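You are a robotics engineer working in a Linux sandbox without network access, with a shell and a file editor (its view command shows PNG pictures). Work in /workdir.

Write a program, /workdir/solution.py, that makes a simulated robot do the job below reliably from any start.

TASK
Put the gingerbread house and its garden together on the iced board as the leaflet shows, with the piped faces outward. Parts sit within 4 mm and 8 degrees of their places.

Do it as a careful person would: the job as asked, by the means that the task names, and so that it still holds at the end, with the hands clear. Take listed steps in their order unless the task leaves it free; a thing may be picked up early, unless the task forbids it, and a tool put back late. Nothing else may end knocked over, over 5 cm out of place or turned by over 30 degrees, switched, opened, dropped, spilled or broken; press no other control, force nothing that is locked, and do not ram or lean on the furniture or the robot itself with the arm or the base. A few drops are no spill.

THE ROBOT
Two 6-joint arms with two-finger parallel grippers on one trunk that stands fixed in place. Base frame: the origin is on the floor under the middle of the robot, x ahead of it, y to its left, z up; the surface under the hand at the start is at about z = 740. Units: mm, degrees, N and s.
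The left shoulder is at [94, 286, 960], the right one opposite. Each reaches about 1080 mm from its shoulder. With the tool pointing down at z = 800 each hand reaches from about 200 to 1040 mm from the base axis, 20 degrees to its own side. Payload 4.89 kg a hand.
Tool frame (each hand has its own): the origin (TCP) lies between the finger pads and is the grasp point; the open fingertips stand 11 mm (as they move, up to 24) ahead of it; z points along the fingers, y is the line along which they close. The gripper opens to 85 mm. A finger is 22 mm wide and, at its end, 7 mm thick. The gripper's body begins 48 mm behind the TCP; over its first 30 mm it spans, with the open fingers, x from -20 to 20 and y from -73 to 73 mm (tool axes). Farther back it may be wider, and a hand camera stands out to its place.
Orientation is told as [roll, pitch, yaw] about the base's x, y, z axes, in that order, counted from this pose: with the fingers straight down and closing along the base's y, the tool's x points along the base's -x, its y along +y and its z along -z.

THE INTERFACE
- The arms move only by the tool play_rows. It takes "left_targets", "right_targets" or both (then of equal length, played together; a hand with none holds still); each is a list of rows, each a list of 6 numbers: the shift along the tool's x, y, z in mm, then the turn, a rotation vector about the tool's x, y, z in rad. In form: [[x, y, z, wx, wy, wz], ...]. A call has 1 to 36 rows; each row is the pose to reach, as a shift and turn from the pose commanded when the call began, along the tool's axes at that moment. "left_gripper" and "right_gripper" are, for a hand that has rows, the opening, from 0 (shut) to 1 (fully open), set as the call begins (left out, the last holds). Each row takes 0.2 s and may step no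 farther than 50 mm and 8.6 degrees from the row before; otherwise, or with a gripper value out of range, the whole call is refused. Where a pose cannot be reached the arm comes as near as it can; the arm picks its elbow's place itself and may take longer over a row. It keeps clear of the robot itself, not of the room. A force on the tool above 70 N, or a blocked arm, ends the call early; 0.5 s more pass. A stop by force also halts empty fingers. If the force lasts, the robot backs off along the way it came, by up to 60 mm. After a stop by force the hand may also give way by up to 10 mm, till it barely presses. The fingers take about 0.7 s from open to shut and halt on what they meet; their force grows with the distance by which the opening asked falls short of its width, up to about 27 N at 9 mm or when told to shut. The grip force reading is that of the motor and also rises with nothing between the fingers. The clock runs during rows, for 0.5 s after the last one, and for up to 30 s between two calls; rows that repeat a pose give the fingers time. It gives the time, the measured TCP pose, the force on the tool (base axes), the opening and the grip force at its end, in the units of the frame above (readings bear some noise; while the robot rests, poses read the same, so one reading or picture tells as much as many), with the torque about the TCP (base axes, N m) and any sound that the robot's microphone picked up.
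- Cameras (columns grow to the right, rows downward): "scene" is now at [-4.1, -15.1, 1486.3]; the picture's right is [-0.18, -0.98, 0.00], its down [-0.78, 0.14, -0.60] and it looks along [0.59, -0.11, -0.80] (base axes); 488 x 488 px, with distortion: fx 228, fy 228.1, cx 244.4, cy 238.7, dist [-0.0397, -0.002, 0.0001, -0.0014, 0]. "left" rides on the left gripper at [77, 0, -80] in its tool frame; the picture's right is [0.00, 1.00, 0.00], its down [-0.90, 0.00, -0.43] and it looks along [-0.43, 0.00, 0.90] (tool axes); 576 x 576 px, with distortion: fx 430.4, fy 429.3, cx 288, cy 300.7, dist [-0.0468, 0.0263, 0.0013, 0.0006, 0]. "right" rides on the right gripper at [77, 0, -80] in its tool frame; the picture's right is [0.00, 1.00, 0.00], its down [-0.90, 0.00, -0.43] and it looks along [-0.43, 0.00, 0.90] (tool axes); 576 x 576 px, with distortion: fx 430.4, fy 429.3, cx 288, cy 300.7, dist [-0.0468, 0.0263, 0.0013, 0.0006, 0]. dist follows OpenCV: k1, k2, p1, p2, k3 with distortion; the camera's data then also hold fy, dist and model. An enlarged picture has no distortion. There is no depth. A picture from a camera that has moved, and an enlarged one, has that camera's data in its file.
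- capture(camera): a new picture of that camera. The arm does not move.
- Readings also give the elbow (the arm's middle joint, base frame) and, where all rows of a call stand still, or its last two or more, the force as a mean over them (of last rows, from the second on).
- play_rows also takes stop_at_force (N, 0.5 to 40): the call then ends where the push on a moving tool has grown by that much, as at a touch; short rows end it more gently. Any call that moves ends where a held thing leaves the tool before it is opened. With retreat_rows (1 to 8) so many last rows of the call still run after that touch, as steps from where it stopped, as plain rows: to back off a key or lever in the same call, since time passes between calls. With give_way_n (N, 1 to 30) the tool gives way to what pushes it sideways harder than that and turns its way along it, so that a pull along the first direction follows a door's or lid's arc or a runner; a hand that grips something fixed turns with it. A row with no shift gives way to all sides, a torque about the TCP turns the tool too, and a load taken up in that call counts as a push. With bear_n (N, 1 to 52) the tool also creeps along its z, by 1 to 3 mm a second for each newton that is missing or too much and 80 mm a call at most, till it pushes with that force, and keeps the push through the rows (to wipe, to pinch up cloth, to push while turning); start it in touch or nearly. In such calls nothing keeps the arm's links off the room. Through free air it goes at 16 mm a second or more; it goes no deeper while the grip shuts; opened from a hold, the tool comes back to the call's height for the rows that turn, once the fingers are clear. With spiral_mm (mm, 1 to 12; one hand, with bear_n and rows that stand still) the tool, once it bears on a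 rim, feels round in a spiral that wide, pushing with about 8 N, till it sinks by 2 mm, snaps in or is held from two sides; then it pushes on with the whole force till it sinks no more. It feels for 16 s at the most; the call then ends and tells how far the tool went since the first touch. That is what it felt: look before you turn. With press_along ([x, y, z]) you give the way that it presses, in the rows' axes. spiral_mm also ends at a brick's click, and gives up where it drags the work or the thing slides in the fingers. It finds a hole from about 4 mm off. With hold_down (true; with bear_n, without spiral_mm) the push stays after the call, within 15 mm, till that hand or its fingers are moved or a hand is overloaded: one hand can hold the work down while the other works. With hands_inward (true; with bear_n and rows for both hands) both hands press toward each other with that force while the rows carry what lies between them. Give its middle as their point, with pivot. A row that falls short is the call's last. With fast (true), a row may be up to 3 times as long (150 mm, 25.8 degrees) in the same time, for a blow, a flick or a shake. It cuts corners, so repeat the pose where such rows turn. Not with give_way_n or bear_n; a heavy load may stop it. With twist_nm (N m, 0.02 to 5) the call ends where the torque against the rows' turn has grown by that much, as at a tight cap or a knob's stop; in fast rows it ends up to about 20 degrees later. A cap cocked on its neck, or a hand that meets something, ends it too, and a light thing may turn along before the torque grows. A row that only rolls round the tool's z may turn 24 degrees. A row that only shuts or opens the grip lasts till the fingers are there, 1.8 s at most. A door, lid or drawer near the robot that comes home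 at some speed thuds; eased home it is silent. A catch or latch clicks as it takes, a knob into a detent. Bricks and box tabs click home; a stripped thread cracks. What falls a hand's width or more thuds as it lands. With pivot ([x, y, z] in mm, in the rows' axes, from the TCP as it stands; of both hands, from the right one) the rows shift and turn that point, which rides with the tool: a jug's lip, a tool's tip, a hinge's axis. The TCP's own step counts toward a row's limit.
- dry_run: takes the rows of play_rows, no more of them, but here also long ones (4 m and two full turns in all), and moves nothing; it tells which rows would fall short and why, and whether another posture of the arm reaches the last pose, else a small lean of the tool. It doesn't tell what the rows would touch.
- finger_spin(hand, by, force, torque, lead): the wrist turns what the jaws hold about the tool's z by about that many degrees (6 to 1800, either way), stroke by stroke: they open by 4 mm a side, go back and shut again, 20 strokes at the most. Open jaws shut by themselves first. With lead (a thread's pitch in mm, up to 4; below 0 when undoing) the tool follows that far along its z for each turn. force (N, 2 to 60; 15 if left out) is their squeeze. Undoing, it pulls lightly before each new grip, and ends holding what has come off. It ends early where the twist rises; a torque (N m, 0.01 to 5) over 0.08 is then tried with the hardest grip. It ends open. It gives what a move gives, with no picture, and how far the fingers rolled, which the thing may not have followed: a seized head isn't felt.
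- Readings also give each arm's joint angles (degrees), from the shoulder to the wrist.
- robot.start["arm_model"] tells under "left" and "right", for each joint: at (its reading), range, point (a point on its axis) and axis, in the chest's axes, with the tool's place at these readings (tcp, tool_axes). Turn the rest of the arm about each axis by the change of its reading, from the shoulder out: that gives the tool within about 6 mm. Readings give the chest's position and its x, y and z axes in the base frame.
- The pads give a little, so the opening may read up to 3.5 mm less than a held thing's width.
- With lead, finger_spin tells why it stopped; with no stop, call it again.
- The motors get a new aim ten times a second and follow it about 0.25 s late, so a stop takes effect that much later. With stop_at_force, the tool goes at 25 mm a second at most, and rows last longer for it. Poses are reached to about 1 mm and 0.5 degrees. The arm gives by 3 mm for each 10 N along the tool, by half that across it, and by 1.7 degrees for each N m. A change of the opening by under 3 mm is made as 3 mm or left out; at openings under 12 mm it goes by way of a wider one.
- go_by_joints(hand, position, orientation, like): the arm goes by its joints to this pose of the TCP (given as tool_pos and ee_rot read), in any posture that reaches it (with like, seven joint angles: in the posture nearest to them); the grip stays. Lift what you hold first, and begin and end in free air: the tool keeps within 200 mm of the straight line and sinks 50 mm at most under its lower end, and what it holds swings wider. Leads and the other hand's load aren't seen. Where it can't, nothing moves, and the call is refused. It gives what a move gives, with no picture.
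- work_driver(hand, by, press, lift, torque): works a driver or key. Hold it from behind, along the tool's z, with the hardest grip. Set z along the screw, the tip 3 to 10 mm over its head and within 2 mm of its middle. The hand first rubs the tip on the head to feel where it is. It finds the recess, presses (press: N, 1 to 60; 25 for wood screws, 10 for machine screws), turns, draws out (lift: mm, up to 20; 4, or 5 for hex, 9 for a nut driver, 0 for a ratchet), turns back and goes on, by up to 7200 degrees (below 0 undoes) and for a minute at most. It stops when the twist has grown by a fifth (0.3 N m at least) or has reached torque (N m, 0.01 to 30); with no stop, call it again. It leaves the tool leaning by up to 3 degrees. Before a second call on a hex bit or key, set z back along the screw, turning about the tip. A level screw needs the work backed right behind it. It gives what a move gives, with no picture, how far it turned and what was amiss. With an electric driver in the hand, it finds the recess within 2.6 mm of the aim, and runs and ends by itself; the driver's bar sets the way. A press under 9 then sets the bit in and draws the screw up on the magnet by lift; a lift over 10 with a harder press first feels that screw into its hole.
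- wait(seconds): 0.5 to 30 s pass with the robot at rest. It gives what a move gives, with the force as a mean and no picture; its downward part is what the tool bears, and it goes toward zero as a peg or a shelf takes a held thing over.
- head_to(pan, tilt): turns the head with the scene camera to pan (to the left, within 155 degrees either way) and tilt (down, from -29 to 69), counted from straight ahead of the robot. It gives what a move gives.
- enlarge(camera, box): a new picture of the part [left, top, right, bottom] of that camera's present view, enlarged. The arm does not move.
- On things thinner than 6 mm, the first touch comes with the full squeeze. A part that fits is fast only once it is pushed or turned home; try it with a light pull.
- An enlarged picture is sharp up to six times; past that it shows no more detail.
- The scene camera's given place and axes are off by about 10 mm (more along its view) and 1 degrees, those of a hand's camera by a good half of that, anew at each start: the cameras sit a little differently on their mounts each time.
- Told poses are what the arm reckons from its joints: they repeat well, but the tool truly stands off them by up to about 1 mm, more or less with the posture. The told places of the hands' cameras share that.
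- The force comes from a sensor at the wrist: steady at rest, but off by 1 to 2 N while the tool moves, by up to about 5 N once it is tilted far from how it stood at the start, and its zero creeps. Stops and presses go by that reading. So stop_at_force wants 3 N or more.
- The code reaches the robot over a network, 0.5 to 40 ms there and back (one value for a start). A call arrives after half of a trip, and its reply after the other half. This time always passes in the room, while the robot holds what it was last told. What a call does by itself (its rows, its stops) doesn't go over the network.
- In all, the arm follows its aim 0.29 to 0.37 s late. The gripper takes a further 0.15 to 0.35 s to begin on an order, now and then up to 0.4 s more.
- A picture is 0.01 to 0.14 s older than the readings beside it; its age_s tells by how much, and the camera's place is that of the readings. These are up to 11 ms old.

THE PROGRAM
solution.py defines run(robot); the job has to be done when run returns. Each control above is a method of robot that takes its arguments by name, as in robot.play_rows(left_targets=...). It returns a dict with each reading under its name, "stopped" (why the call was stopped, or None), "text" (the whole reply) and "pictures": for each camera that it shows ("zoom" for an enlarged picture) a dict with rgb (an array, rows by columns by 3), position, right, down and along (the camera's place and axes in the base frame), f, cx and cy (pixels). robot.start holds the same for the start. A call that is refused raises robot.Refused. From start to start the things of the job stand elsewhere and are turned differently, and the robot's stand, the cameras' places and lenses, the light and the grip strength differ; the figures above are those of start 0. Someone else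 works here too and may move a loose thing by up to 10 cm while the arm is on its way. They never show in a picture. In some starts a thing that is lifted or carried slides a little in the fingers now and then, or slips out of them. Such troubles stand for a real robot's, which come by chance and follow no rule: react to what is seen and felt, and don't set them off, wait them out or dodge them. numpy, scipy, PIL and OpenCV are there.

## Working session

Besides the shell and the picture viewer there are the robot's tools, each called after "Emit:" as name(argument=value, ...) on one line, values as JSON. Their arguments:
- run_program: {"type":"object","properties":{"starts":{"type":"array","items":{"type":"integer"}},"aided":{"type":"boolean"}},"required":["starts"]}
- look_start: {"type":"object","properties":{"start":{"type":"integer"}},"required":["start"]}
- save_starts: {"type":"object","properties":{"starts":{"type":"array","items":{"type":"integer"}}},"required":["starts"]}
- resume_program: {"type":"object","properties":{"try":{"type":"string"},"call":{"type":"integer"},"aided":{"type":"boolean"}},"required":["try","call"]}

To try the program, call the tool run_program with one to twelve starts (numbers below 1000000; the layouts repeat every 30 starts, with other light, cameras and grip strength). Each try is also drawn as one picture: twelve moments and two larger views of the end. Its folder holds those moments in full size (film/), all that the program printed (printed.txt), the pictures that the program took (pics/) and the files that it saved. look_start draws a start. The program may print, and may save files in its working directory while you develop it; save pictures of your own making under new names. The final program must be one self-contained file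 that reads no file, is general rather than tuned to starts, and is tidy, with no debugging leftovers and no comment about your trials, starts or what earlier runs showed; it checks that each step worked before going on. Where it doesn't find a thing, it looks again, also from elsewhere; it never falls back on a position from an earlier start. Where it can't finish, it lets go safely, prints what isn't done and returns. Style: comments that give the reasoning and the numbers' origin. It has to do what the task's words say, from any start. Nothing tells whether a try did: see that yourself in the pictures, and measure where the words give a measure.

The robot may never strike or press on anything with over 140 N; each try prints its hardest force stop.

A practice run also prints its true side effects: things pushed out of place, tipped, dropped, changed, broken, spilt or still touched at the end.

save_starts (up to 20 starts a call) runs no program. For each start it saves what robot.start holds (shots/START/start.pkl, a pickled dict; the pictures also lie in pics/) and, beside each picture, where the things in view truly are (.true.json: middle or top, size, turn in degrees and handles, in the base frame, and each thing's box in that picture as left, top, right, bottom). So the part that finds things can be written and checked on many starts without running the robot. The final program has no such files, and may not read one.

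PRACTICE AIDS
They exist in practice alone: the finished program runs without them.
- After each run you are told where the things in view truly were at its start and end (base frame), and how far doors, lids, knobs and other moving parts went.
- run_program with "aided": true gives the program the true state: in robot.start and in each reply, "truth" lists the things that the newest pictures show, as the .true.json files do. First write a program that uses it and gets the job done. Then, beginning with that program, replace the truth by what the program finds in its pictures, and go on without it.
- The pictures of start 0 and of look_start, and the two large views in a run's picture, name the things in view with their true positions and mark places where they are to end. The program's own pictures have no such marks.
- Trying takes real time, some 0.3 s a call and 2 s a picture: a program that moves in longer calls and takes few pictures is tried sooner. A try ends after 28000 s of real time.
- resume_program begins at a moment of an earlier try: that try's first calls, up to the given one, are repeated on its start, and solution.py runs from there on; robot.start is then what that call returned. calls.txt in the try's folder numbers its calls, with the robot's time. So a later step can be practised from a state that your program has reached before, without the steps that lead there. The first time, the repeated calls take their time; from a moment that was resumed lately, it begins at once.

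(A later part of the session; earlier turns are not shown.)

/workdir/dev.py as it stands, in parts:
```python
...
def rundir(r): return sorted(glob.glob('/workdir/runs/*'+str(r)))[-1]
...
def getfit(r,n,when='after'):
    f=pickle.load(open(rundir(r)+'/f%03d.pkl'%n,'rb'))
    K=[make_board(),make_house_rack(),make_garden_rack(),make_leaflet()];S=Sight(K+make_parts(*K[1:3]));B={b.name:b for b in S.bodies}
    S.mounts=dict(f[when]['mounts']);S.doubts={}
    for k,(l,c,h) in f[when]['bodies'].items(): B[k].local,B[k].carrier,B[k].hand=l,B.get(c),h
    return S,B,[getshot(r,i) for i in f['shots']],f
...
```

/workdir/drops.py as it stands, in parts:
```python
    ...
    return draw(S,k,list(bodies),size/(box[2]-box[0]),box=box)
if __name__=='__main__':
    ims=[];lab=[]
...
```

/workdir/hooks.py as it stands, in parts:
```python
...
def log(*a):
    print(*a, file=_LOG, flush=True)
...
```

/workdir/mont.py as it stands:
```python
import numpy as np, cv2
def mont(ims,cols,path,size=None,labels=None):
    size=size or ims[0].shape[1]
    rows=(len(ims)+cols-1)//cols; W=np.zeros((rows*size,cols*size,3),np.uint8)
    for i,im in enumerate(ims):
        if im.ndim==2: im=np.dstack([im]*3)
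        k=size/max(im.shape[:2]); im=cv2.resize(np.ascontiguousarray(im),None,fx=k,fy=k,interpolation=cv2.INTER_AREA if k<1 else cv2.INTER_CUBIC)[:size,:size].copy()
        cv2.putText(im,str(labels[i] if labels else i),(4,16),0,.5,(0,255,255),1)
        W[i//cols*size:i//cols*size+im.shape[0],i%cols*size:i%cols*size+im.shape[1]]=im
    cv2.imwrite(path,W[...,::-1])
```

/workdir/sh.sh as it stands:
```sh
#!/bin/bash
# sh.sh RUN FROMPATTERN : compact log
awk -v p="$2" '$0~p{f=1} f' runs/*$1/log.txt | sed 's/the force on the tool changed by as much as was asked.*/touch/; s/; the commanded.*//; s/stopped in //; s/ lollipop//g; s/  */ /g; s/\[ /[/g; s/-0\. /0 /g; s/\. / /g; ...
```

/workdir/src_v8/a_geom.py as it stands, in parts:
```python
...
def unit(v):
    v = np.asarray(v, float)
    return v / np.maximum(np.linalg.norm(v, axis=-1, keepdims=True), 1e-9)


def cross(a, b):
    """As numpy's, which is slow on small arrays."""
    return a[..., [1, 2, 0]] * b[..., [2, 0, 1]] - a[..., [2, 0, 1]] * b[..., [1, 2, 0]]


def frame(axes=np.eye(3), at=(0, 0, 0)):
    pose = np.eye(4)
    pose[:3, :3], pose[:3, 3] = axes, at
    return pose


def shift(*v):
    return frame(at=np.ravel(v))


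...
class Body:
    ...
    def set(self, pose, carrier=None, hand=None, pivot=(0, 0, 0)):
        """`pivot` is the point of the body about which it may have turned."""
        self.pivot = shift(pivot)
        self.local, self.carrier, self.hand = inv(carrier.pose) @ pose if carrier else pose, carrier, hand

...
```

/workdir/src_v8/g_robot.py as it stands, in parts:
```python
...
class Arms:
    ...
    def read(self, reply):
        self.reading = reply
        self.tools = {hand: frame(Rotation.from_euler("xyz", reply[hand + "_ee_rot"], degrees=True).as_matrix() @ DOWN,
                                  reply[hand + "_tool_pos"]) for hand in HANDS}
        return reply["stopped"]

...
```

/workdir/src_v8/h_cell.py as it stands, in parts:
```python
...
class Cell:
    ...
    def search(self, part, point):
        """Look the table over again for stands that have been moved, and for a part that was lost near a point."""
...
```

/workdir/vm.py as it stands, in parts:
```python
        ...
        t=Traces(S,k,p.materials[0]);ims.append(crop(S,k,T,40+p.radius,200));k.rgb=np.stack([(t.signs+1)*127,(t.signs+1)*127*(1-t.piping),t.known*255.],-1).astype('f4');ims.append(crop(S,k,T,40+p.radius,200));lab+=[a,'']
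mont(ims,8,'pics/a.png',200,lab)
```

Emit:
run_program(starts=[120,121,122,123,124,125,126,127,128,129,130,143], aided=true)

```text
start 120: the program ran to its end; ended at 822 s after 499 calls; force stops 0; side effects: none; picture: runs/046_start120/film.png
truly, at the start (base frame, mm): iced cake board middle [709.0, -69.0, 755.0], turned 101.0 degrees; gingerbread wall middle [814.0, -331.0, 785.0], turned 114.0 degrees; door gable middle [704.0, -379.0, 812.0], turned 114.0 degrees; gingerbread roof middle [659.0, 254.0, 797.0], turned 91.0 degrees; gingerbread wall middle [759.0, -355.0, 785.0], turned 114.0 degrees; window gable middle [649.0, -403.0, 812.0], turned 114.0 degrees; gingerbread roof middle [599.0, 253.0, 797.0], turned 91.0 degrees; tall tree biscuit middle [721.0, 185.0, 794.0], turned 91.0 degrees; short tree biscuit middle [718.0, 325.0, 780.0], turned 91.0 degrees; gingerbread fence middle [719.0, 255.0, 768.0], turned 91.0 degrees; red lollipop middle [533.0, 270.0, 748.0], turned 9.0 degrees; yellow lollipop middle [899.0, 149.0, 748.0], turned -58.0 degrees; candy stick middle [834.0, 257.0, 765.0], turned 91.0 degrees; leaflet middle [392.0, -126.0, 873.0], turned 94.0 degrees; biscuit rack middle [719.0, 255.0, 752.0], turned 91.0 degrees; biscuit rack middle [732.0, -367.0, 751.0], turned 114.0 degrees
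truly, at the end (base frame, mm): iced cake board middle [709.0, -69.0, 755.0], turned 101.0 degrees; gingerbread wall middle [671.0, -35.0, 791.0], turned -169.0 degrees; door gable middle [719.0, -68.0, 818.0], turned 100.0 degrees; gingerbread roof middle [659.0, 254.0, 797.0], turned 91.0 degrees; gingerbread wall middle [687.0, -114.0, 791.0], turned 9.0 degrees; window gable middle [598.0, -180.0, 755.0], turned -46.0 degrees; gingerbread roof middle [599.0, 253.0, 797.0], turned 91.0 degrees; tall tree biscuit middle [777.0, -156.0, 800.0], turned 101.0 degrees; short tree biscuit middle [740.0, 37.0, 786.0], turned 101.0 degrees; gingerbread fence middle [790.0, -54.0, 774.0], turned 100.0 degrees; red lollipop middle [796.0, -107.0, 786.0], turned -39.0 degrees; yellow lollipop middle [778.0, -2.0, 786.0], turned 22.0 degrees; candy stick middle [834.0, 257.0, 765.0], turned 91.0 degrees
Trying again, as the arm stopped: forced slip.
Trying again, as the arm stopped: forced slip.
Trying again, as the arm stopped: forced slip.
Not in place: window gable, right roof, left roof, candy stick.

start 121: the program ran to its end; ended at 1002 s after 610 calls; force stops 0; side effects: none; picture: runs/046_start121/film.png
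truly, at the start (base frame, mm): iced cake board middle [815.0, -231.0, 755.0], turned 78.0 degrees; gingerbread wall middle [859.0, -512.0, 785.0], turned 80.0 degrees; door gable middle [741.0, -491.0, 812.0], turned 80.0 degrees; gingerbread roof middle [677.0, 94.0, 797.0], turned 89.0 degrees; gingerbread wall middle [800.0, -501.0, 785.0], turned 80.0 degrees; window gable middle [682.0, -480.0, 812.0], turned 80.0 degrees; gingerbread roof middle [617.0, 95.0, 797.0], turned 89.0 degrees; tall tree biscuit middle [736.0, 23.0, 794.0], turned 89.0 degrees; short tree biscuit middle [738.0, 163.0, 780.0], turned 89.0 degrees; gingerbread fence middle [737.0, 93.0, 768.0], turned 89.0 degrees; red lollipop middle [646.0, -10.0, 754.0], turned -129.0 degrees; yellow lollipop middle [798.0, -61.0, 748.0], turned 178.0 degrees; candy stick middle [852.0, 91.0, 765.0], turned 89.0 degrees; leaflet middle [454.0, -248.0, 873.0], turned 85.0 degrees; biscuit rack middle [737.0, 93.0, 752.0], turned 89.0 degrees; biscuit rack middle [770.0, -496.0, 751.0], turned 80.0 degrees
truly, at the end (base frame, mm): iced cake board middle [815.0, -231.0, 755.0], turned 78.0 degrees; gingerbread wall middle [793.0, -185.0, 791.0], turned 168.0 degrees; door gable middle [701.0, -480.0, 812.0], turned 80.0 degrees; gingerbread roof middle [677.0, 94.0, 797.0], turned 89.0 degrees; gingerbread wall middle [777.0, -263.0, 791.0], turned -11.0 degrees; window gable middle [682.0, -480.0, 812.0], turned 80.0 degrees; gingerbread roof middle [617.0, 95.0, 797.0], turned 89.0 degrees; tall tree biscuit middle [843.0, -337.0, 800.0], turned 78.0 degrees; short tree biscuit middle [884.0, -145.0, 786.0], turned 78.0 degrees; gingerbread fence middle [895.0, -248.0, 774.0], turned 78.0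 degrees; red lollipop middle [880.0, -298.0, 786.0], turned 171.0 degrees; yellow lollipop middle [904.0, -195.0, 786.0], turned 52.0 degrees; candy stick middle [852.0, 91.0, 765.0], turned 89.0 degrees
Trying again, as the arm stopped: forced slip.
Trying again, as the arm stopped: forced slip.
Trying again, as the arm stopped: forced slip.
Trying again, as the arm stopped: forced slip.
Not in place: door gable, window gable, right roof, left roof, candy stick.

start 122: the program ran to its end; ended at 1885 s after 1181 calls; force stops 0; side effects: none; picture: runs/046_start122/film.png
truly, at the start (base frame, mm): iced cake board middle [858.0, -97.0, 755.0], turned -2.0 degrees; gingerbread wall middle [859.0, -391.0, 785.0], turned 61.0 degrees; door gable middle [754.0, -332.0, 812.0], turned 61.0 degrees; gingerbread roof middle [742.0, 169.0, 797.0], turned 79.0 degrees; gingerbread wall middle [806.0, -361.0, 785.0], turned 61.0 degrees; window gable middle [702.0, -302.0, 812.0], turned 61.0 degrees; gingerbread roof middle [683.0, 180.0, 797.0], turned 79.0 degrees; tall tree biscuit middle [788.0, 89.0, 794.0], turned 79.0 degrees; short tree biscuit middle [815.0, 226.0, 780.0], turned 79.0 degrees; gingerbread fence middle [801.0, 157.0, 768.0], turned 79.0 degrees; red lollipop middle [985.0, 156.0, 748.0], turned 68.0 degrees; yellow lollipop middle [831.0, 70.0, 758.0], turned -70.0 degrees; candy stick middle [914.0, 136.0, 765.0], turned 79.0 degrees; leaflet middle [514.0, -134.0, 873.0], turned 91.0 degrees; biscuit rack middle [780.0, -346.0, 751.0], turned 61.0 degrees; biscuit rack middle [801.0, 157.0, 752.0], turned 79.0 degrees
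truly, at the end (base frame, mm): iced cake board middle [858.0, -97.0, 755.0], turned -2.0 degrees; gingerbread wall middle [898.0, -68.0, 791.0], turned 89.0 degrees; door gable middle [857.0, -108.0, 818.0], turned -1.0 degrees; gingerbread roof middle [893.0, -68.0, 849.0], turned 89.0 degrees; gingerbread wall middle [818.0, -66.0, 791.0], turned -91.0 degrees; window gable middle [859.0, -27.0, 818.0], turned 179.0 degrees; gingerbread roof middle [822.0, -68.0, 849.0], turned -91.0 degrees; tall tree biscuit middle [759.0, -145.0, 800.0], turned -2.0 degrees; short tree biscuit middle [954.0, -149.0, 786.0], turned -1.0 degrees; gingerbread fence middle [856.0, -179.0, 774.0], turned -2.0 degrees; red lollipop middle [805.0, -174.0, 786.0], turned 139.0 degrees; yellow lollipop middle [909.0, -179.0, 786.0], turned 35.0 degrees; candy stick middle [858.0, -67.0, 887.0], turned 89.0 degrees
Trying again, as the arm stopped: forced slip.
Trying again, as the arm stopped: forced slip.
Trying again, as the arm stopped: forced slip.
Trying again, as the arm stopped: forced slip.
Trying again, as the yellow lollipop or its seat isn't where it should be.
Trying again, as the yellow lollipop isn't where it was let go.
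The house and its garden are together.

start 123: the program ran to its end; ended at 1023 s after 590 calls; force stops 0; side effects: none; picture: runs/046_start123/film.png
truly, at the start (base frame, mm): iced cake board middle [743.0, -90.0, 755.0], turned 93.0 degrees; gingerbread wall middle [865.0, -356.0, 785.0], turned 91.0 degrees; door gable middle [745.0, -359.0, 812.0], turned 91.0 degrees; gingerbread roof middle [688.0, 198.0, 797.0], turned 89.0 degrees; gingerbread wall middle [805.0, -357.0, 785.0], turned 91.0 degrees; window gable middle [685.0, -360.0, 812.0], turned 91.0 degrees; gingerbread roof middle [628.0, 200.0, 797.0], turned 89.0 degrees; tall tree biscuit middle [746.0, 127.0, 794.0], turned 89.0 degrees; short tree biscuit middle [750.0, 267.0, 780.0], turned 89.0 degrees; gingerbread fence middle [748.0, 197.0, 768.0], turned 89.0 degrees; red lollipop middle [751.0, 355.0, 748.0], turned -123.0 degrees; yellow lollipop middle [591.0, 212.0, 748.0], turned -27.0 degrees; candy stick middle [863.0, 194.0, 765.0], turned 89.0 degrees; biscuit rack middle [748.0, 197.0, 752.0], turned 89.0 degrees; leaflet middle [425.0, -20.0, 873.0], turned 95.0 degrees; biscuit rack middle [775.0, -358.0, 751.0], turned 91.0 degrees
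truly, at the end (base frame, mm): iced cake board middle [743.0, -90.0, 755.0], turned 93.0 degrees; gingerbread wall middle [710.0, -53.0, 791.0], turned -177.0 degrees; door gable middle [752.0, -90.0, 818.0], turned 93.0 degrees; gingerbread roof middle [688.0, 198.0, 797.0], turned 89.0 degrees; gingerbread wall middle [715.0, -132.0, 791.0], turned 3.0 degrees; window gable middle [629.0, -192.0, 756.0], turned 28.0 degrees; gingerbread roof middle [628.0, 200.0, 797.0], turned 89.0 degrees; tall tree biscuit middle [797.0, -186.0, 800.0], turned 93.0 degrees; short tree biscuit middle [787.0, 10.0, 786.0], turned 94.0 degrees; gingerbread fence middle [825.0, -86.0, 774.0], turned 94.0 degrees; red lollipop middle [825.0, -138.0, 786.0], turned -6.0 degrees; yellow lollipop middle [817.0, -34.0, 786.0], turned 60.0 degrees; candy stick middle [863.0, 194.0, 765.0], turned 89.0 degrees
Trying again, as the arm stopped: forced slip.
Trying again, as the arm stopped: forced slip.
Trying again, as the arm stopped: forced slip.
Trying again, as the arm stopped: forced slip.
Trying again, as the yellow lollipop or its seat isn't where it should be.
Not in place: window gable, right roof, left roof, candy stick.

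start 124: the program ran to its end; ended at 1362 s after 830 calls; force stops 0; side effects: none; picture: runs/046_start124/film.png
truly, at the start (base frame, mm): iced cake board middle [822.0, -251.0, 755.0], turned -82.0 degrees; gingerbread wall middle [818.0, -488.0, 785.0], turned 98.0 degrees; door gable middle [700.0, -506.0, 812.0], turned 98.0 degrees; gingerbread roof middle [731.0, 22.0, 797.0], turned 99.0 degrees; gingerbread wall middle [759.0, -497.0, 785.0], turned 98.0 degrees; window gable middle [640.0, -515.0, 812.0], turned 98.0 degrees; gingerbread roof middle [671.0, 13.0, 797.0], turned 99.0 degrees; tall tree biscuit middle [800.0, -38.0, 794.0], turned 99.0 degrees; short tree biscuit middle [780.0, 100.0, 780.0], turned 99.0 degrees; gingerbread fence middle [790.0, 31.0, 768.0], turned 99.0 degrees; red lollipop middle [856.0, 64.0, 758.0], turned -11.0 degrees; yellow lollipop middle [618.0, -128.0, 748.0], turned 65.0 degrees; candy stick middle [904.0, 48.0, 765.0], turned 99.0 degrees; leaflet middle [460.0, -375.0, 873.0], turned 84.0 degrees; biscuit rack middle [729.0, -501.0, 751.0], turned 98.0 degrees; biscuit rack middle [790.0, 31.0, 752.0], turned 99.0 degrees
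truly, at the end (base frame, mm): iced cake board middle [822.0, -251.0, 755.0], turned -82.0 degrees; gingerbread wall middle [857.0, -286.0, 791.0], turned 8.0 degrees; door gable middle [811.0, -251.0, 818.0], turned -82.0 degrees; gingerbread roof middle [856.0, -282.0, 850.0], turned 8.0 degrees; gingerbread wall middle [845.0, -206.0, 791.0], turned -172.0 degrees; window gable middle [891.0, -240.0, 818.0], turned 98.0 degrees; gingerbread roof middle [846.0, -210.0, 850.0], turned -172.0 degrees; tall tree biscuit middle [758.0, -161.0, 800.0], turned -82.0 degrees; short tree biscuit middle [787.0, -355.0, 786.0], turned -82.0 degrees; gingerbread fence middle [540.0, -42.0, 758.0], turned 99.0 degrees; red lollipop middle [735.0, -210.0, 786.0], turned -16.0 degrees; yellow lollipop middle [751.0, -315.0, 786.0], turned 140.0 degrees; candy stick middle [851.0, -246.0, 887.0], turned 8.0 degrees
Trying again, as the arm stopped: forced slip.
Trying again, as the arm stopped: forced slip.
Trying again, as the fence has slid in the fingers.
Trying again, as the hands can't meet at the fence.
Trying again, as the hands can't meet at the fence.
Trying again, as the hands can't meet at the fence.
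Trying again, as the hands can't meet at the fence.
Trying again, as the hands can't meet at the fence.
Trying again, as the hands can't meet at the fence.
Trying again, as the hands can't meet at the fence.
Trying again, as the hands can't meet at the fence.
Trying again, as the hands can't meet at the fence.
Trying again, as the arm stopped: forced slip.
Trying again, as the red lollipop or its seat isn't where it should be.
Not in place: fence.

start 125: the program ran to its end; ended at 1544 s after 897 calls; force stops 0; side effects: none; picture: runs/046_start125/film.png
truly, at the start (base frame, mm): iced cake board middle [685.0, -300.0, 755.0], turned -90.0 degrees; gingerbread wall middle [783.0, -563.0, 785.0], turned 84.0 degrees; door gable middle [664.0, -550.0, 812.0], turned 84.0 degrees; gingerbread roof middle [671.0, -24.0, 797.0], turned 101.0 degrees; gingerbread wall middle [724.0, -556.0, 785.0], turned 84.0 degrees; window gable middle [604.0, -544.0, 812.0], turned 84.0 degrees; gingerbread roof middle [612.0, -36.0, 797.0], turned 101.0 degrees; tall tree biscuit middle [743.0, -82.0, 794.0], turned 101.0 degrees; short tree biscuit middle [717.0, 56.0, 780.0], turned 101.0 degrees; gingerbread fence middle [730.0, -13.0, 768.0], turned 101.0 degrees; red lollipop middle [696.0, 163.0, 748.0], turned -89.0 degrees; yellow lollipop middle [773.0, 115.0, 752.0], turned -157.0 degrees; candy stick middle [843.0, 9.0, 765.0], turned 101.0 degrees; leaflet middle [412.0, -233.0, 873.0], turned 96.0 degrees; biscuit rack middle [730.0, -13.0, 752.0], turned 101.0 degrees
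truly, at the end (base frame, mm): iced cake board middle [685.0, -300.0, 755.0], turned -90.0 degrees; gingerbread wall middle [715.0, -340.0, 791.0], turned -1.0 degrees; door gable middle [675.0, -299.0, 818.0], turned -91.0 degrees; gingerbread roof middle [715.0, -335.0, 849.0], turned -1.0 degrees; gingerbread wall middle [716.0, -260.0, 791.0], turned 179.0 degrees; window gable middle [756.0, -300.0, 818.0], turned 89.0 degrees; gingerbread roof middle [716.0, -264.0, 849.0], turned 179.0 degrees; tall tree biscuit middle [637.0, -201.0, 800.0], turned -90.0 degrees; short tree biscuit middle [635.0, -397.0, 786.0], turned -91.0 degrees; gingerbread fence middle [603.0, -300.0, 774.0], turned -90.0 degrees; red lollipop middle [605.0, -246.0, 786.0], turned -6.0 degrees; yellow lollipop middle [605.0, -353.0, 786.0], turned 28.0 degrees; candy stick middle [792.0, -108.0, 745.0], turned 11.0 degrees
Trying again, as the arm stopped: forced slip.
Trying again, as the arm stopped: forced slip.
Trying again, as the arm stopped: forced slip.
Trying again, as the fence has slid in the fingers.
Trying again, as the arm stopped: forced slip.
Not in place: candy stick.

start 126: the program ran to its end; ended at 1295 s after 754 calls; force stops 0; side effects: ginger yellow on the floor; picture: runs/046_start126/film.png
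truly, at the start (base frame, mm): iced cake board middle [773.0, -176.0, 755.0], turned 85.0 degrees; gingerbread wall middle [911.0, -410.0, 785.0], turned 94.0 degrees; door gable middle [791.0, -418.0, 812.0], turned 94.0 degrees; gingerbread roof middle [756.0, 146.0, 797.0], turned 91.0 degrees; gingerbread wall middle [851.0, -414.0, 785.0], turned 94.0 degrees; window gable middle [732.0, -422.0, 812.0], turned 94.0 degrees; gingerbread roof middle [696.0, 146.0, 797.0], turned 91.0 degrees; tall tree biscuit middle [817.0, 77.0, 794.0], turned 91.0 degrees; short tree biscuit middle [816.0, 217.0, 780.0], turned 91.0 degrees; gingerbread fence middle [816.0, 147.0, 768.0], turned 91.0 degrees; red lollipop middle [1012.0, -18.0, 747.0], turned -148.0 degrees; yellow lollipop middle [986.0, 172.0, 748.0], turned 150.0 degrees; candy stick middle [931.0, 148.0, 765.0], turned 91.0 degrees; leaflet middle [498.0, -65.0, 873.0], turned 79.0 degrees; biscuit rack middle [821.0, -416.0, 751.0], turned 94.0 degrees; biscuit rack middle [816.0, 147.0, 752.0], turned 91.0 degrees
truly, at the end (base frame, mm): iced cake board middle [773.0, -176.0, 755.0], turned 85.0 degrees; gingerbread wall middle [746.0, -135.0, 791.0], turned 175.0 degrees; door gable middle [783.0, -179.0, 818.0], turned 85.0 degrees; gingerbread roof middle [747.0, -140.0, 849.0], turned 175.0 degrees; gingerbread wall middle [740.0, -214.0, 791.0], turned -5.0 degrees; window gable middle [703.0, -173.0, 818.0], turned -95.0 degrees; gingerbread roof middle [742.0, -212.0, 849.0], turned -5.0 degrees; tall tree biscuit middle [815.0, -278.0, 800.0], turned 85.0 degrees; short tree biscuit middle [832.0, -83.0, 786.0], turned 86.0 degrees; gingerbread fence middle [822.0, -107.0, 781.0], turned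 -96.0 degrees; red lollipop middle [848.0, -236.0, 786.0], turned -173.0 degrees; yellow lollipop middle [1166.0, 284.0, 8.0], turned -162.0 degrees; candy stick middle [744.0, -176.0, 887.0], turned 175.0 degrees
Trying again, as the arm stopped: forced slip.
Trying again, as the arm stopped: forced slip.
Trying again, as the arm stopped: forced slip.
Trying again, as the arm stopped: forced slip.
Not in place: fence, yellow lollipop.

start 127: the program ran to its end; ended at 1521 s after 894 calls; force stops 0; side effects: ginger fence on the floor; picture: runs/046_start127/film.png
truly, at the start (base frame, mm): iced cake board middle [760.0, -107.0, 755.0], turned -176.0 degrees; gingerbread wall middle [887.0, -328.0, 785.0], turned 103.0 degrees; door gable middle [770.0, -355.0, 812.0], turned 103.0 degrees; gingerbread roof middle [726.0, 267.0, 797.0], turned 78.0 degrees; gingerbread wall middle [829.0, -342.0, 785.0], turned 103.0 degrees; window gable middle [712.0, -369.0, 812.0], turned 103.0 degrees; gingerbread roof middle [667.0, 279.0, 797.0], turned 78.0 degrees; tall tree biscuit middle [770.0, 186.0, 794.0], turned 78.0 degrees; short tree biscuit middle [799.0, 323.0, 780.0], turned 78.0 degrees; red lollipop middle [818.0, 148.0, 753.0], turned -10.0 degrees; yellow lollipop middle [931.0, 83.0, 748.0], turned -162.0 degrees; candy stick middle [897.0, 231.0, 765.0], turned 78.0 degrees; leaflet middle [446.0, -88.0, 873.0], turned 93.0 degrees; biscuit rack middle [785.0, 254.0, 752.0], turned 78.0 degrees; biscuit rack middle [800.0, -348.0, 751.0], turned 103.0 degrees
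truly, at the end (base frame, mm): iced cake board middle [760.0, -106.0, 755.0], turned -176.0 degrees; gingerbread wall middle [722.0, -139.0, 791.0], turned -85.0 degrees; door gable middle [759.0, -97.0, 818.0], turned -176.0 degrees; gingerbread roof middle [726.0, -138.0, 849.0], turned -85.0 degrees; gingerbread wall middle [802.0, -133.0, 791.0], turned 95.0 degrees; window gable middle [765.0, -176.0, 818.0], turned 5.0 degrees; gingerbread roof middle [798.0, -134.0, 849.0], turned 95.0 degrees; tall tree biscuit middle [854.0, -49.0, 800.0], turned -176.0 degrees; short tree biscuit middle [658.0, -64.0, 786.0], turned -175.0 degrees; red lollipop middle [804.0, -23.0, 786.0], turned -60.0 degrees; yellow lollipop middle [701.0, -31.0, 786.0], turned 173.0 degrees; candy stick middle [762.0, -137.0, 887.0], turned -85.0 degrees
Trying again, as the arm stopped: forced slip.
Trying again, as the arm stopped: forced slip.
Trying again, as the arm stopped: stopped in row 5 (left hand): the held thing left the tool; the commanded pose is now the measured one.
Trying again, as the arm stopped: forced slip.
Trying again, as the arm stopped: forced slip.
Not in place: fence.

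start 128: the program ran to its end; ended at 1609 s after 818 calls; force stops 0; side effects: ginger red on the floor; ginger fence broken; picture: runs/046_start128/film.png
truly, at the start (base frame, mm): iced cake board middle [765.0, -197.0, 755.0], turned 85.0 degrees; gingerbread wall middle [851.0, -486.0, 785.0], turned 111.0 degrees; door gable middle [739.0, -528.0, 812.0], turned 111.0 degrees; gingerbread roof middle [718.0, 71.0, 797.0], turned 88.0 degrees; gingerbread wall middle [795.0, -507.0, 785.0], turned 111.0 degrees; window gable middle [683.0, -550.0, 812.0], turned 111.0 degrees; gingerbread roof middle [658.0, 73.0, 797.0], turned 88.0 degrees; tall tree biscuit middle [776.0, 0.0, 794.0], turned 88.0 degrees; short tree biscuit middle [780.0, 140.0, 780.0], turned 88.0 degrees; gingerbread fence middle [778.0, 70.0, 768.0], turned 88.0 degrees; red lollipop middle [908.0, -147.0, 748.0], turned 175.0 degrees; yellow lollipop middle [936.0, -64.0, 748.0], turned -76.0 degrees; candy stick middle [893.0, 66.0, 765.0], turned 88.0 degrees; leaflet middle [499.0, -261.0, 873.0], turned 87.0 degrees; biscuit rack middle [778.0, 70.0, 752.0], turned 88.0 degrees; biscuit rack middle [767.0, -518.0, 751.0], turned 111.0 degrees
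truly, at the end (base frame, mm): iced cake board middle [765.0, -197.0, 755.0], turned 85.0 degrees; gingerbread wall middle [739.0, -154.0, 791.0], turned 175.0 degrees; door gable middle [775.0, -198.0, 818.0], turned 85.0 degrees; gingerbread roof middle [740.0, -158.0, 849.0], turned 174.0 degrees; gingerbread wall middle [732.0, -233.0, 791.0], turned -5.0 degrees; window gable middle [696.0, -190.0, 818.0], turned -96.0 degrees; gingerbread roof middle [733.0, -230.0, 849.0], turned -6.0 degrees; tall tree biscuit middle [783.0, -408.0, 747.0], turned 114.0 degrees; short tree biscuit middle [825.0, -103.0, 786.0], turned 85.0 degrees; gingerbread fence middle [848.0, -202.0, 774.0], turned 85.0 degrees; yellow lollipop middle [851.0, -153.0, 786.0], turned -55.0 degrees; candy stick middle [736.0, -194.0, 887.0], turned 174.0 degrees
Trying again, as the arm stopped: forced slip.
Trying again, as the arm stopped: forced slip.
Trying again, as the arm stopped: forced slip.
Trying again, as the arm stopped: forced slip.
Not in place: tall tree, red lollipop.

start 129: the program ran to its end; ended at 1858 s after 997 calls; force stops 0; side effects: ginger red on the floor; picture: runs/046_start129/film.png
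truly, at the start (base frame, mm): iced cake board middle [834.0, -166.0, 755.0], turned -162.0 degrees; gingerbread wall middle [865.0, -428.0, 785.0], turned 96.0 degrees; door gable middle [746.0, -441.0, 812.0], turned 96.0 degrees; gingerbread roof middle [774.0, 131.0, 797.0], turned 82.0 degrees; gingerbread wall middle [806.0, -435.0, 785.0], turned 96.0 degrees; window gable middle [686.0, -447.0, 812.0], turned 96.0 degrees; gingerbread roof middle [715.0, 139.0, 797.0], turned 82.0 degrees; tall tree biscuit middle [823.0, 53.0, 794.0], turned 82.0 degrees; short tree biscuit middle [843.0, 191.0, 780.0], turned 82.0 degrees; gingerbread fence middle [833.0, 122.0, 768.0], turned 82.0 degrees; red lollipop middle [781.0, 238.0, 754.0], turned -46.0 degrees; candy stick middle [947.0, 105.0, 765.0], turned 82.0 degrees; leaflet middle [498.0, -186.0, 873.0], turned 79.0 degrees; biscuit rack middle [833.0, 122.0, 752.0], turned 82.0 degrees; biscuit rack middle [776.0, -438.0, 751.0], turned 96.0 degrees
truly, at the end (base frame, mm): iced cake board middle [834.0, -166.0, 755.0], turned -162.0 degrees; gingerbread wall middle [805.0, -206.0, 791.0], turned -72.0 degrees; door gable middle [832.0, -155.0, 819.0], turned -162.0 degrees; gingerbread roof middle [810.0, -206.0, 850.0], turned -72.0 degrees; gingerbread wall middle [881.0, -181.0, 791.0], turned 108.0 degrees; window gable middle [856.0, -231.0, 819.0], turned 18.0 degrees; gingerbread roof middle [878.0, -181.0, 849.0], turned 108.0 degrees; tall tree biscuit middle [912.0, -87.0, 800.0], turned -162.0 degrees; short tree biscuit middle [726.0, -148.0, 786.0], turned -162.0 degrees; gingerbread fence middle [809.0, -87.0, 774.0], turned -162.0 degrees; yellow lollipop middle [760.0, -105.0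, 786.0], turned -29.0 degrees; candy stick middle [844.0, -193.0, 887.0], turned 108.0 degrees
Trying again, as the arm stopped: forced slip.
Trying again, as the arm stopped: forced slip.
Trying again, as the arm stopped: forced slip.
Trying again, as the red lollipop isn't where it was.
Trying again, as the arm stopped: forced slip.
Not in place: red lollipop.

start 130: the program ran to its end; ended at 1579 s after 884 calls; force stops 0; side effects: ginger roof1 broken; picture: runs/046_start130/film.png
truly, at the start (base frame, mm): iced cake board middle [755.0, 112.0, 755.0], turned -129.0 degrees; gingerbread wall middle [893.0, 430.0, 785.0], turned -157.0 degrees; door gable middle [940.0, 319.0, 812.0], turned -157.0 degrees; gingerbread roof middle [576.0, -156.0, 797.0], turned -135.0 degrees; gingerbread wall middle [916.0, 374.0, 785.0], turned -157.0 degrees; window gable middle [963.0, 264.0, 812.0], turned -157.0 degrees; gingerbread roof middle [618.0, -198.0, 797.0], turned -135.0 degrees; tall tree biscuit middle [583.0, -64.0, 794.0], turned -135.0 degrees; short tree biscuit middle [484.0, -163.0, 780.0], turned -135.0 degrees; gingerbread fence middle [533.0, -113.0, 768.0], turned -135.0 degrees; red lollipop middle [631.0, -238.0, 752.0], turned 75.0 degrees; yellow lollipop middle [509.0, 126.0, 748.0], turned 144.0 degrees; candy stick middle [452.0, -32.0, 765.0], turned -135.0 degrees; biscuit rack middle [533.0, -113.0, 752.0], turned -135.0 degrees
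truly, at the end (base frame, mm): iced cake board middle [755.0, 112.0, 755.0], turned -129.0 degrees; gingerbread wall middle [753.0, 62.0, 791.0], turned -39.0 degrees; door gable middle [747.0, 119.0, 818.0], turned -129.0 degrees; gingerbread roof middle [756.0, 66.0, 849.0], turned -39.0 degrees; gingerbread wall middle [804.0, 125.0, 791.0], turned 141.0 degrees; window gable middle [809.0, 69.0, 818.0], turned 51.0 degrees; gingerbread roof middle [800.0, 122.0, 849.0], turned -39.0 degrees; tall tree biscuit middle [778.0, 219.0, 800.0], turned -127.0 degrees; short tree biscuit middle [654.0, 67.0, 786.0], turned -129.0 degrees; gingerbread fence middle [692.0, 164.0, 774.0], turned -129.0 degrees; red lollipop middle [726.0, 203.0, 786.0], turned 36.0 degrees; yellow lollipop middle [660.0, 121.0, 786.0], turned 102.0 degrees; candy stick middle [778.0, 94.0, 887.0], turned -39.0 degrees
Trying again, as the arm stopped: forced slip.
Trying again, as the fingers didn't get the left roof.
Trying again, as the arm stopped: forced slip.
Trying again, as the arm stopped: forced slip.
Trying again, as the arm stopped: forced slip.
The house and its garden are together.

start 143: the program ran to its end; ended at 1674 s after 854 calls; force stops 0; side effects: ginger short on the floor; picture: runs/046_start143/film.png
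truly, at the start (base frame, mm): iced cake board middle [785.0, -214.0, 755.0], turned 78.0 degrees; gingerbread wall middle [930.0, -501.0, 785.0], turned 99.0 degrees; door gable middle [811.0, -520.0, 812.0], turned 99.0 degrees; gingerbread roof middle [756.0, 81.0, 797.0], turned 89.0 degrees; gingerbread wall middle [871.0, -511.0, 785.0], turned 99.0 degrees; window gable middle [752.0, -530.0, 812.0], turned 99.0 degrees; gingerbread roof middle [696.0, 82.0, 797.0], turned 89.0 degrees; tall tree biscuit middle [815.0, 10.0, 794.0], turned 89.0 degrees; short tree biscuit middle [817.0, 150.0, 780.0], turned 89.0 degrees; gingerbread fence middle [816.0, 80.0, 768.0], turned 89.0 degrees; red lollipop middle [629.0, 60.0, 748.0], turned -92.0 degrees; yellow lollipop middle [865.0, 11.0, 758.0], turned -108.0 degrees; candy stick middle [931.0, 78.0, 765.0], turned 89.0 degrees; leaflet middle [537.0, -233.0, 873.0], turned 92.0 degrees
truly, at the end (base frame, mm): iced cake board middle [785.0, -214.0, 755.0], turned 78.0 degrees; gingerbread wall middle [764.0, -168.0, 791.0], turned 169.0 degrees; door gable middle [795.0, -215.0, 818.0], turned 78.0 degrees; gingerbread roof middle [838.0, 211.0, 749.0], turned 176.0 degrees; gingerbread wall middle [747.0, -246.0, 791.0], turned -12.0 degrees; window gable middle [716.0, -199.0, 818.0], turned -102.0 degrees; gingerbread roof middle [696.0, 82.0, 797.0], turned 89.0 degrees; tall tree biscuit middle [814.0, -320.0, 800.0], turned 78.0 degrees; gingerbread fence middle [865.0, -230.0, 774.0], turned 79.0 degrees; red lollipop middle [853.0, -282.0, 786.0], turned 42.0 degrees; yellow lollipop middle [873.0, -178.0, 786.0], turned -81.0 degrees; candy stick middle [931.0, 78.0, 765.0], turned 89.0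 degrees
Trying again, as the arm stopped: forced slip.
Trying again, as the arm stopped: forced slip.
Trying again, as the short tree isn't where it was.
Trying again, as the arm stopped: forced slip.
Trying again, as the arm stopped: forced slip.
Trying again, as the yellow lollipop isn't where it was.
Not in place: right roof, left roof, candy stick, short tree.
```

```bash
cd /workdir; for d in runs/046_start*; do echo "== $d"; grep -E "^DROP|^RESULT|found |RESCUE" $d/log.txt | sed -E 's/ +/ /g; s/row [0-9]+ //; s/\[ /[/g; s/(\.[0-9])[0-9]/\1/g; s/RESULT /-> /; s/take call [0-9]+ [a-z ]+//' | awk '/^DROP/{printf "\n"} {printf "%s ", $0}' | cut -c1-330 | grep -E "FAILED|left roof"; done
```

```text
== runs/046_start120
DROP window gable call 188 [635.6 -308.3 985. ]  found [597.5 -181.1 753.8] y [0.1 0.0 -0.9] z [0.7 0.7 0.1] ('window gable', array([-0.5, -1.1, -1.2]), 83, -46.0) -> window gable FAILED the window gable can't be brought to its place 
== runs/046_start121
DROP door gable call 153 [699. -461.4 1025.5]  found [700.5 -480.5 812.2] y [-0.9 0.1 0. ] z [0. 0. 1.] ('door gable', array([-0.5, -0.5, 0.2]), 0, 80.0) -> door gable FAILED the door gable can't be brought to its place 
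== runs/046_start122
== runs/046_start123
DROP window gable call 190 [667.9 -254.8 984.9]  found [628.5 -193. 754.9] y [0.1 0.0 -0.9] z [-0.4 0.8 -0.0] ('window gable', array([-0.5, -1. , -1.1]), 94, 28.0) -> window gable FAILED the window gable can't be brought to its place 
== runs/046_start124
DROP fence call 538 [744.9 -63.1 959.4]  found [765.6 -13.8 757.2] y [-0.2 -0.0 -0.9] z [0.9 0.0 -0.2 ] ('gingerbread fence', array([2.6, 0.2, -2.8]), 68, 96.0) ('left', 'RESCUE w56 slant 90', 'tilt 11/-1') -> fence FAILED the fence can't be brought to its place 
== runs/046_start125
DROP candy stick call 409 [773.4 -211.1 944.5]  found [791.4 -109.2 744.6] y [0.1 -0.6 0.7] z [-0.1 0.7 0.7 ] ('candy stick', array([-0.6, -1.2, -0.4]), 113, 11.0) -> candy stick FAILED the candy stick can't be brought to its place 
== runs/046_start126
DROP fence call 586 [825.8 -89.8 980.9]  found [822.3 -107.5 780. ] y [-1. 0.1 -0. ] z [0.0 0.4 -0.8] ('gingerbread fence', array([0.3, -0.5, -1. ]), 154, -96.0) -> fence FAILED the fence can't be brought to its place 
DROP yellow lollipop call 726 [958.8 111.3 945. ]  found True -> yellow lollipop FAILED the yellow lollipop can't be brought to its place 
== runs/046_start127
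DROP fence call 738 [769.8 221.8 924.9]  found [519.4 -178.2 787.2] y [-0.9 -0.0 -0.3] z [0.0 0.8 -0.4] ('leaflet', array([73.4, -91.2, -85.8]), 0, 92.0) -> fence FAILED the fence can't be brought to its place 
== runs/046_start128
DROP tall tree call 439 [768. -270.1 984. ]  found [783.2 -407.7 746.5] y [-0.0 0.2 0.9] z [0.9 0.4 -0.0] ('tall tree biscuit', array([0.2, 0.3, -0.5]), 93, 114.0) -> tall tree FAILED the tall tree can't be brought to its place 
DROP red lollipop call 682 [835.8 -172. 983.3]  found False  found False  found False  found False  found False  found False -> red lollipop FAILED the red lollipop is nowhere to be seen 
== runs/046_start129
DROP fence call 702 [800.1 58.2 928.3]  found [816.3 218.9 756.6] y [0.0 0.4 0.9] z [-0.6 -0.6 0.3] ('gingerbread fence', array([0.3, -0.1, -0.4]), 69, -41.0) ('left', 'RESCUE w36 slant 90', 'tilt 35/-1') -> fence ok  found False  found False  found False  found False  found False  found False -> red lollipop FAILED the red loll
== runs/046_start130
DROP left roof call 271 [581.1 -167.7 1023.7]  found [635.6 -215.3 764.2] y [0. -0. -1.] z [0.7 -0.6 0. ] ('gingerbread roof', array([-0.4, -0.3, -0.8]), 90, -131.0) ('right', 'RESCUE w7 slant 28', 'tilt 61/-1')  found [617.4 -195.8 764. ] y [-0. 0. -1.] z [-0.7 0.6 0. ] ('gingerbread roof', array([-0.6, 0.2, -1. ]), 90, -131.0)
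== runs/046_start143
DROP right roof call 230 [763.8 -1.8 929.2]  found [838.6 210.2 748.7] y [0. 0.1 0.9] z [-0.0 -0.9 0.1] ('gingerbread roof', array([0.6, -0.8, -0.3]), 98, 176.0) -> right roof FAILED the right roof can't be brought to its place 
DROP tall tree call 277 [795. -201. 986.8]  found [832.7 -118.8 765.9] y [-0.1 0.0 0.9] z [0.9 -0.1 0.1] ('tall tree biscuit', array([-1.3, 0.2, -1.1]), 80, 80.0) ('right', 'RESCUE w25 slant 90', 'tilt 10/-1') -> tall tree ok  found False  found False  found False  found False  found False  found False -> short tree FAILED the s
```

```bash
cd /workdir && export OMP_NUM_THREADS=1; cat > drops2.py <<'E'
from dev import *
import re
def after_drop(r,name,k=0):
    "state after the k-th find following the drop of a part: Sight, bodies, near shots"
    L=open(rundir(r)+'/log.txt').read();L=L[L.index('DROP '+name):]
    m=list(re.finditer(r'\n   found \[',L))[k];n=int(re.findall(r'fit (\d+) \[',L[:m.start()])[-1])
    nxt=re.search(r'fit (\d+) \[',L[m.end():])
    S,B,shots,f=getfit(r,n)
    v=[np.array(x.split(),float) for x in re.findall(r'\[([^]]*)\]',L[m.start():].split('\n')[1])[:3]]
    p=B[name];y=unit(v[1]);z=unit(v[2]-y*(y@v[2]));p.set(frame(np.c_[np.cross(y,z),y,z],v[0])@shift(-p.middle));p.fallen=True
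    return S,B,shots
CASES=[(120,'window gable'),(121,'door gable'),(123,'window gable'),(124,'fence'),(125,'candy stick'),(126,'fence'),(128,'tall tree'),(130,'left roof'),(143,'right roof')]
if __name__=='__main__':
    ims=[]
    for s,n in CASES:
        S,B,shots=after_drop('046_start%d'%s,n);im=np.ascontiguousarray((255*(shots[-2].rgb.clip(0,255)/255)**.8).astype('u1')[:440,68:508])
        cv2.putText(im,'%d %s'%(s,n),(5,20),0,.7,(0,0,255),2);ims.append(im)
    cv2.imwrite('pics/a.png',np.vstack([np.hstack(ims[i:i+3]) for i in (0,3,6)])[...,::-1])
E
python3 drops2.py
```

```text
(no output)
```

View /workdir/pics/a.png

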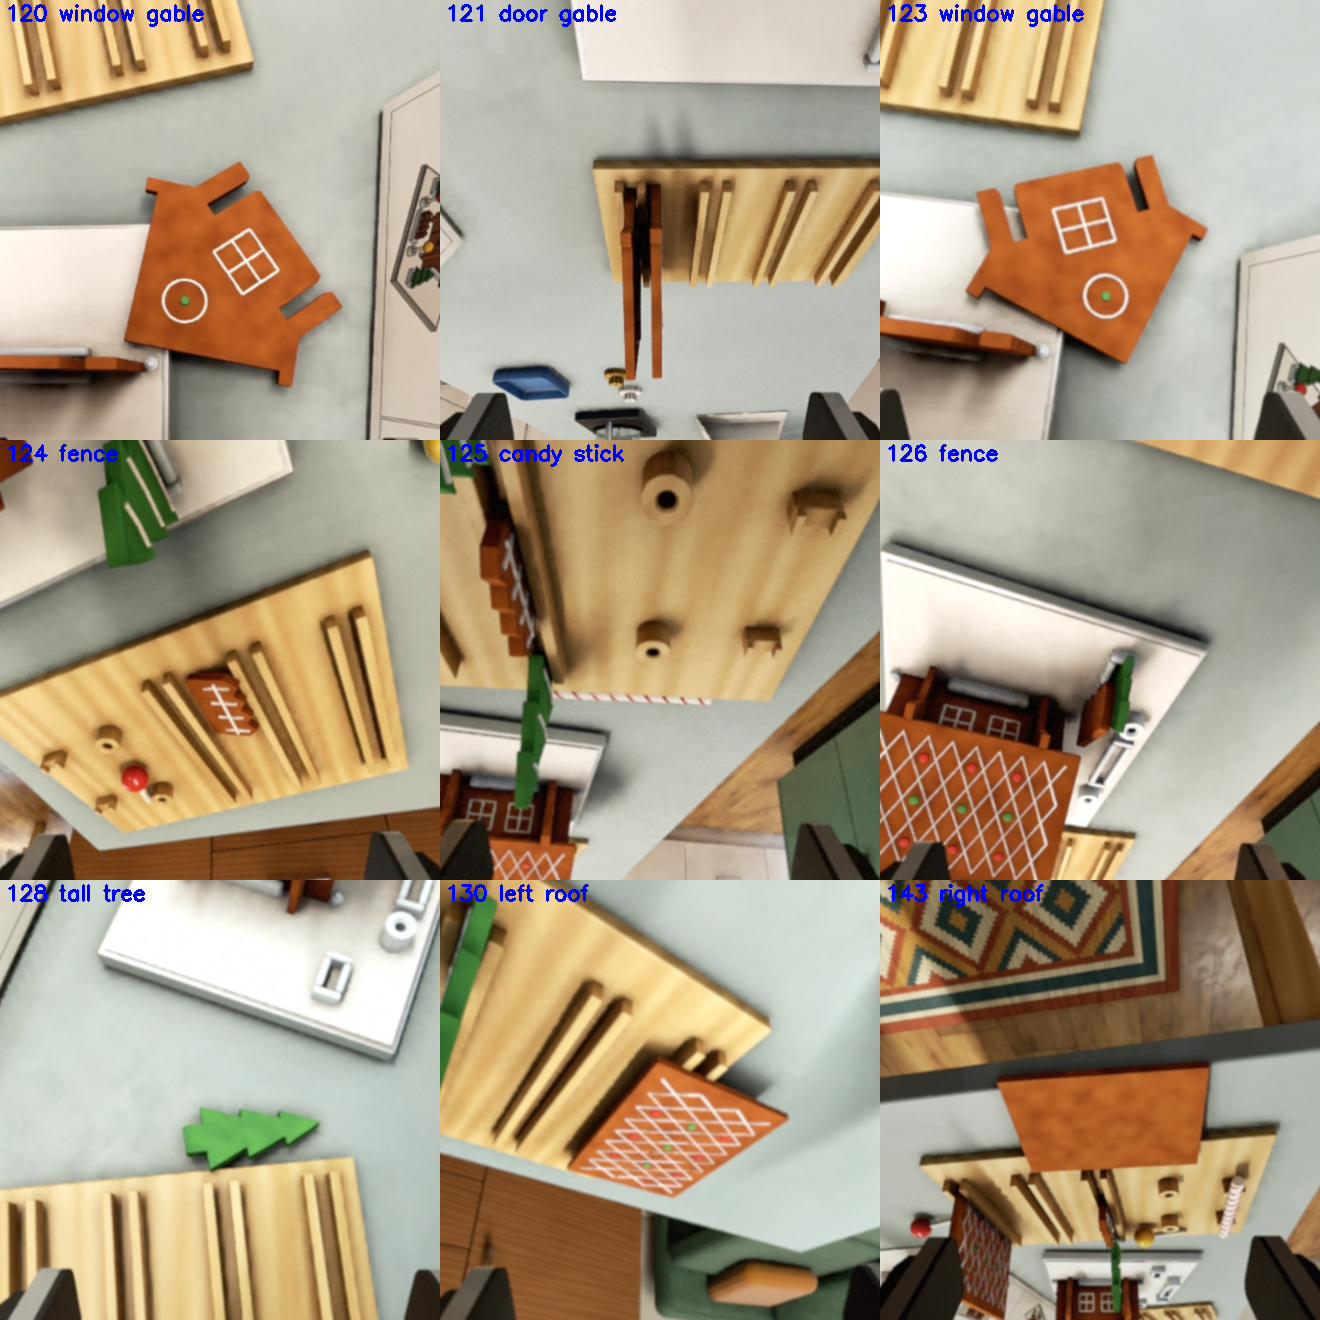

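```bash
cd /workdir && ./sh.sh 046_start130 "DROP left roof" 170 | grep -v -E "^ f[0-9]+ s[0-9]+ *$" | head -52; echo ======; ./sh.sh 046_start128 "DROP fence" 170 | grep -v -E "^ f[0-9]+ s[0-9]+ *$"| head -34
```

```text
DROP left roof row 2 call 271 [581.1 -167.7 1023.7]
MISHAP call 271 the arm stopped: forced slip
search call 274 left roof 
find call 288 left roof 
 f40 s102 left roof [-0.2 -1.8 0.3 -1.9 -0.3 0.5] 0.80;
 f41 s102 left roof [0.1 3.3 -1.1 4.2 -1 -0.5] 0.80;
 f42 s102 left roof [0.6 1.3 -0.3 1.9 -0.3 -0.5] 0.80;
face call 296 left roof 
 found [635.6 -215.3 764.2] y [0 0 -1] z [0.75 -0.66 0 ] ('gingerbread roof', array([-0.4, -0.3, -0.8]), 90, -131.0)
 red [648.4 -242.4 751 ] 87.0; yellow [519.1 141.3 751.1] -27.5;
plan call 299 left roof 
 cost inf moves 0
take call 299 left roof ('right', 'RESCUE w7 slant 28', 'tilt 61/-1')
 f43 s112 left roof [0.1 -0.2 0.6 0 0 0 ] 0.82; garden rack [-0.6 -0.4 0.6 0 0 0.1] 0.90;
 jaws 5.0 -> 5.2, 0.1 N
 jaws 4.5 -> 4.5, 0.1 N
 jaws 4.5 -> 4.8, 0.0 N
 jaws 4.5 -> 3.5, 0.0 N
MISHAP call 321 the fingers didn't get the left roof
search call 321 left roof 
find call 336 left roof 
 f48 s115 left roof [-0.9 -0.2 -2.1 -1.9 -0.3 0.5] 0.84;
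 f49 s115 left roof [-1.5 1.6 0.9 1.1 0.5 0 ] 0.84;
 f50 s115 left roof [1.5 2.9 2.1 1.9 -0.3 -0.5] 0.84;
face call 344 left roof 
 found [617.4 -195.8 764 ] y [0 0 -1] z [-0.75 0.66 0 ] ('gingerbread roof', array([-0.6, 0.2, -1 ]), 90, -131.0)
 red [648.4 -242.4 751 ] 87.0; yellow [519.1 141.3 751.1] -27.5;
plan call 346 left roof 
 cost inf moves 0
take call 346 left roof ('right', 'RESCUE w7 slant 28', 'tilt 62/-1')
 f51 s125 left roof [0.5 -0.4 -0.1 -0.1 -0.1 0 ] 0.82; garden rack [-0.2 -0.4 -0.2 0 0 0 ] 0.88;
 jaws 5.0 -> 5.2, 31.4 N
hand_over call 359 left roof
 f52 s128 left roof [-2.5 0.1 1.8 -1.7 2.9 -0.4] 0.88;
 f53 s128 left roof [-2.7 -0.1 2.5 -1.7 3 -0.3] 0.90;
 f54 s128 left roof [-0.4 0.1 -0.3 -0.1 0 -0.1] 0.89;
 f55 s131 left roof [0.4 -0.8 0.2 1 -0.2 0.7] 0.80;
 f56 s131 left roof [1.5 -0.7 -0.5 1 0.2 0.7] 0.75;
 f57 s131 left roof [-1.1 -0.3 0.5 -0.2 -0.5 0.1] 0.77;
 f58 s134 left roof [0.1 -0.1 0 0 0.1 0 ] 0.85;
 f59 s134 left roof [1 0.2 -0.2 0.2 0.4 0 ] 0.79;
 f60 s134 left roof [-0.7 -0.3 0.3 -0.2 -0.3 0 ] 0.85;
 jaws 5.0 -> 4.8, 4.3 N
 handed left 4.8 3.6
plan call 384 left roof 
 cost 3.0 moves 1
put call 385 left roof ('left', 'last', 'tilt 52/35') left roof
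 f61 s137 left roof [-0.2 0.1 -0.7 0.3 0.2 -0.2] 0.97; board [0.5 0 -0.3 0 0 0.1] 0.71;
 f62 s140 left roof [0 0.2 -0.5 0.2 0 0 ] 0.94; board [0.3 0.2 -0.1 0 0 0.1] 0.70;
 f63 s143 left roof [0.3 -0.1 -0.1 -0.1 -0.3 0.1] 0.92; board [0.2 0.5 -0.1 0 0 0.1] 0.71;
check call 409 left roof 
 f64 s146 left roof [0.9 0.9 0.1 0 -0.2 0 ] 0.86; board [0.4 0.3 0.2 0 0 0 ] 0.68;
======
DROP fence row 8 call 525 [803.3 -166.3 982.5]
MISHAP call 525 the arm stopped: forced slip
search call 528 fence 
find call 542 fence 
 f114 s191 fence [0.7 -3.7 -0.1 -2.6 -2.2 1.8] 0.74;
 f115 s191 fence [-0.8 -1.7 -0.5 3 0.7 -2.1] 0.64;
 f116 s191 fence [0.6 -2.9 2.3 0.1 -1.9 -1.4] 0.64;
face call 549 fence 
 found [794.7 35.1 761 ] y [-0.51 0.02 -0.86] z [0.86 -0.02 -0.51] ('gingerbread fence', array([-0.3, 1.1, -1 ]), 120, -92.0)
 red [910.3 -128.7 749.5] -5.1; yellow [918.8 -68.3 750.2] -44.6;
plan call 552 fence 
 cost inf moves 0
take call 552 fence ('left', 'RESCUE w56 slant 90', 'tilt 0/-1')
 f117 s201 fence [0.1 0.6 -0.1 -0.7 0.1 0.3] 0.58; garden rack [0 -0.5 -0.1 0 0 0 ] 0.95;
 STOP call 564 row 3 (left hand): the held thing left the tool
 STOP call 567 row 3 (left hand): the held thing left the tool
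 jaws 52.6 -> 52.8, 1.2 N
 STOP call 570 row 3 (left hand): the held thing left the tool
 STOP call 572 row 3 (left hand): the held thing left the tool
 jaws 50.5 -> 51.4, 0.7 N
hand_over call 573 fence
 f118 s204 fence [0.2 -0.4 0.3 1 -0.2 -0.3] 0.57;
 f119 s204 fence [1.4 -1 -0.2 -8.1 -0.7 -0.3] 0.52;
 f120 s204 fence [0.1 0.4 0.7 0.9 -0.1 0 ] 0.63;
 f121 s207 fence [0.1 -0.3 0.7 2 -0.1 -0.1] 0.69;
 f122 s207 fence [0.3 -0.9 -1.1 0.8 -0.1 -0.3] 0.63;
 f123 s207 fence [0.6 -0.3 0.9 0 -0.2 0.1] 0.71;
 f124 s210 fence [0 -0.2 -0.2 0 0 -0.1] 0.68;
 f125 s210 fence [0.1 0 -1.1 0.1 -0.3 -0.2] 0.56;
 f126 s210 fence [0 -0.3 0.6 -0.2 0.1 0.1] 0.68;
 jaws 5.0 -> 6.6, 7.0 N
 handed right 6.6 7.3
plan call 599 fence 
 cost 19.1 moves 2
```

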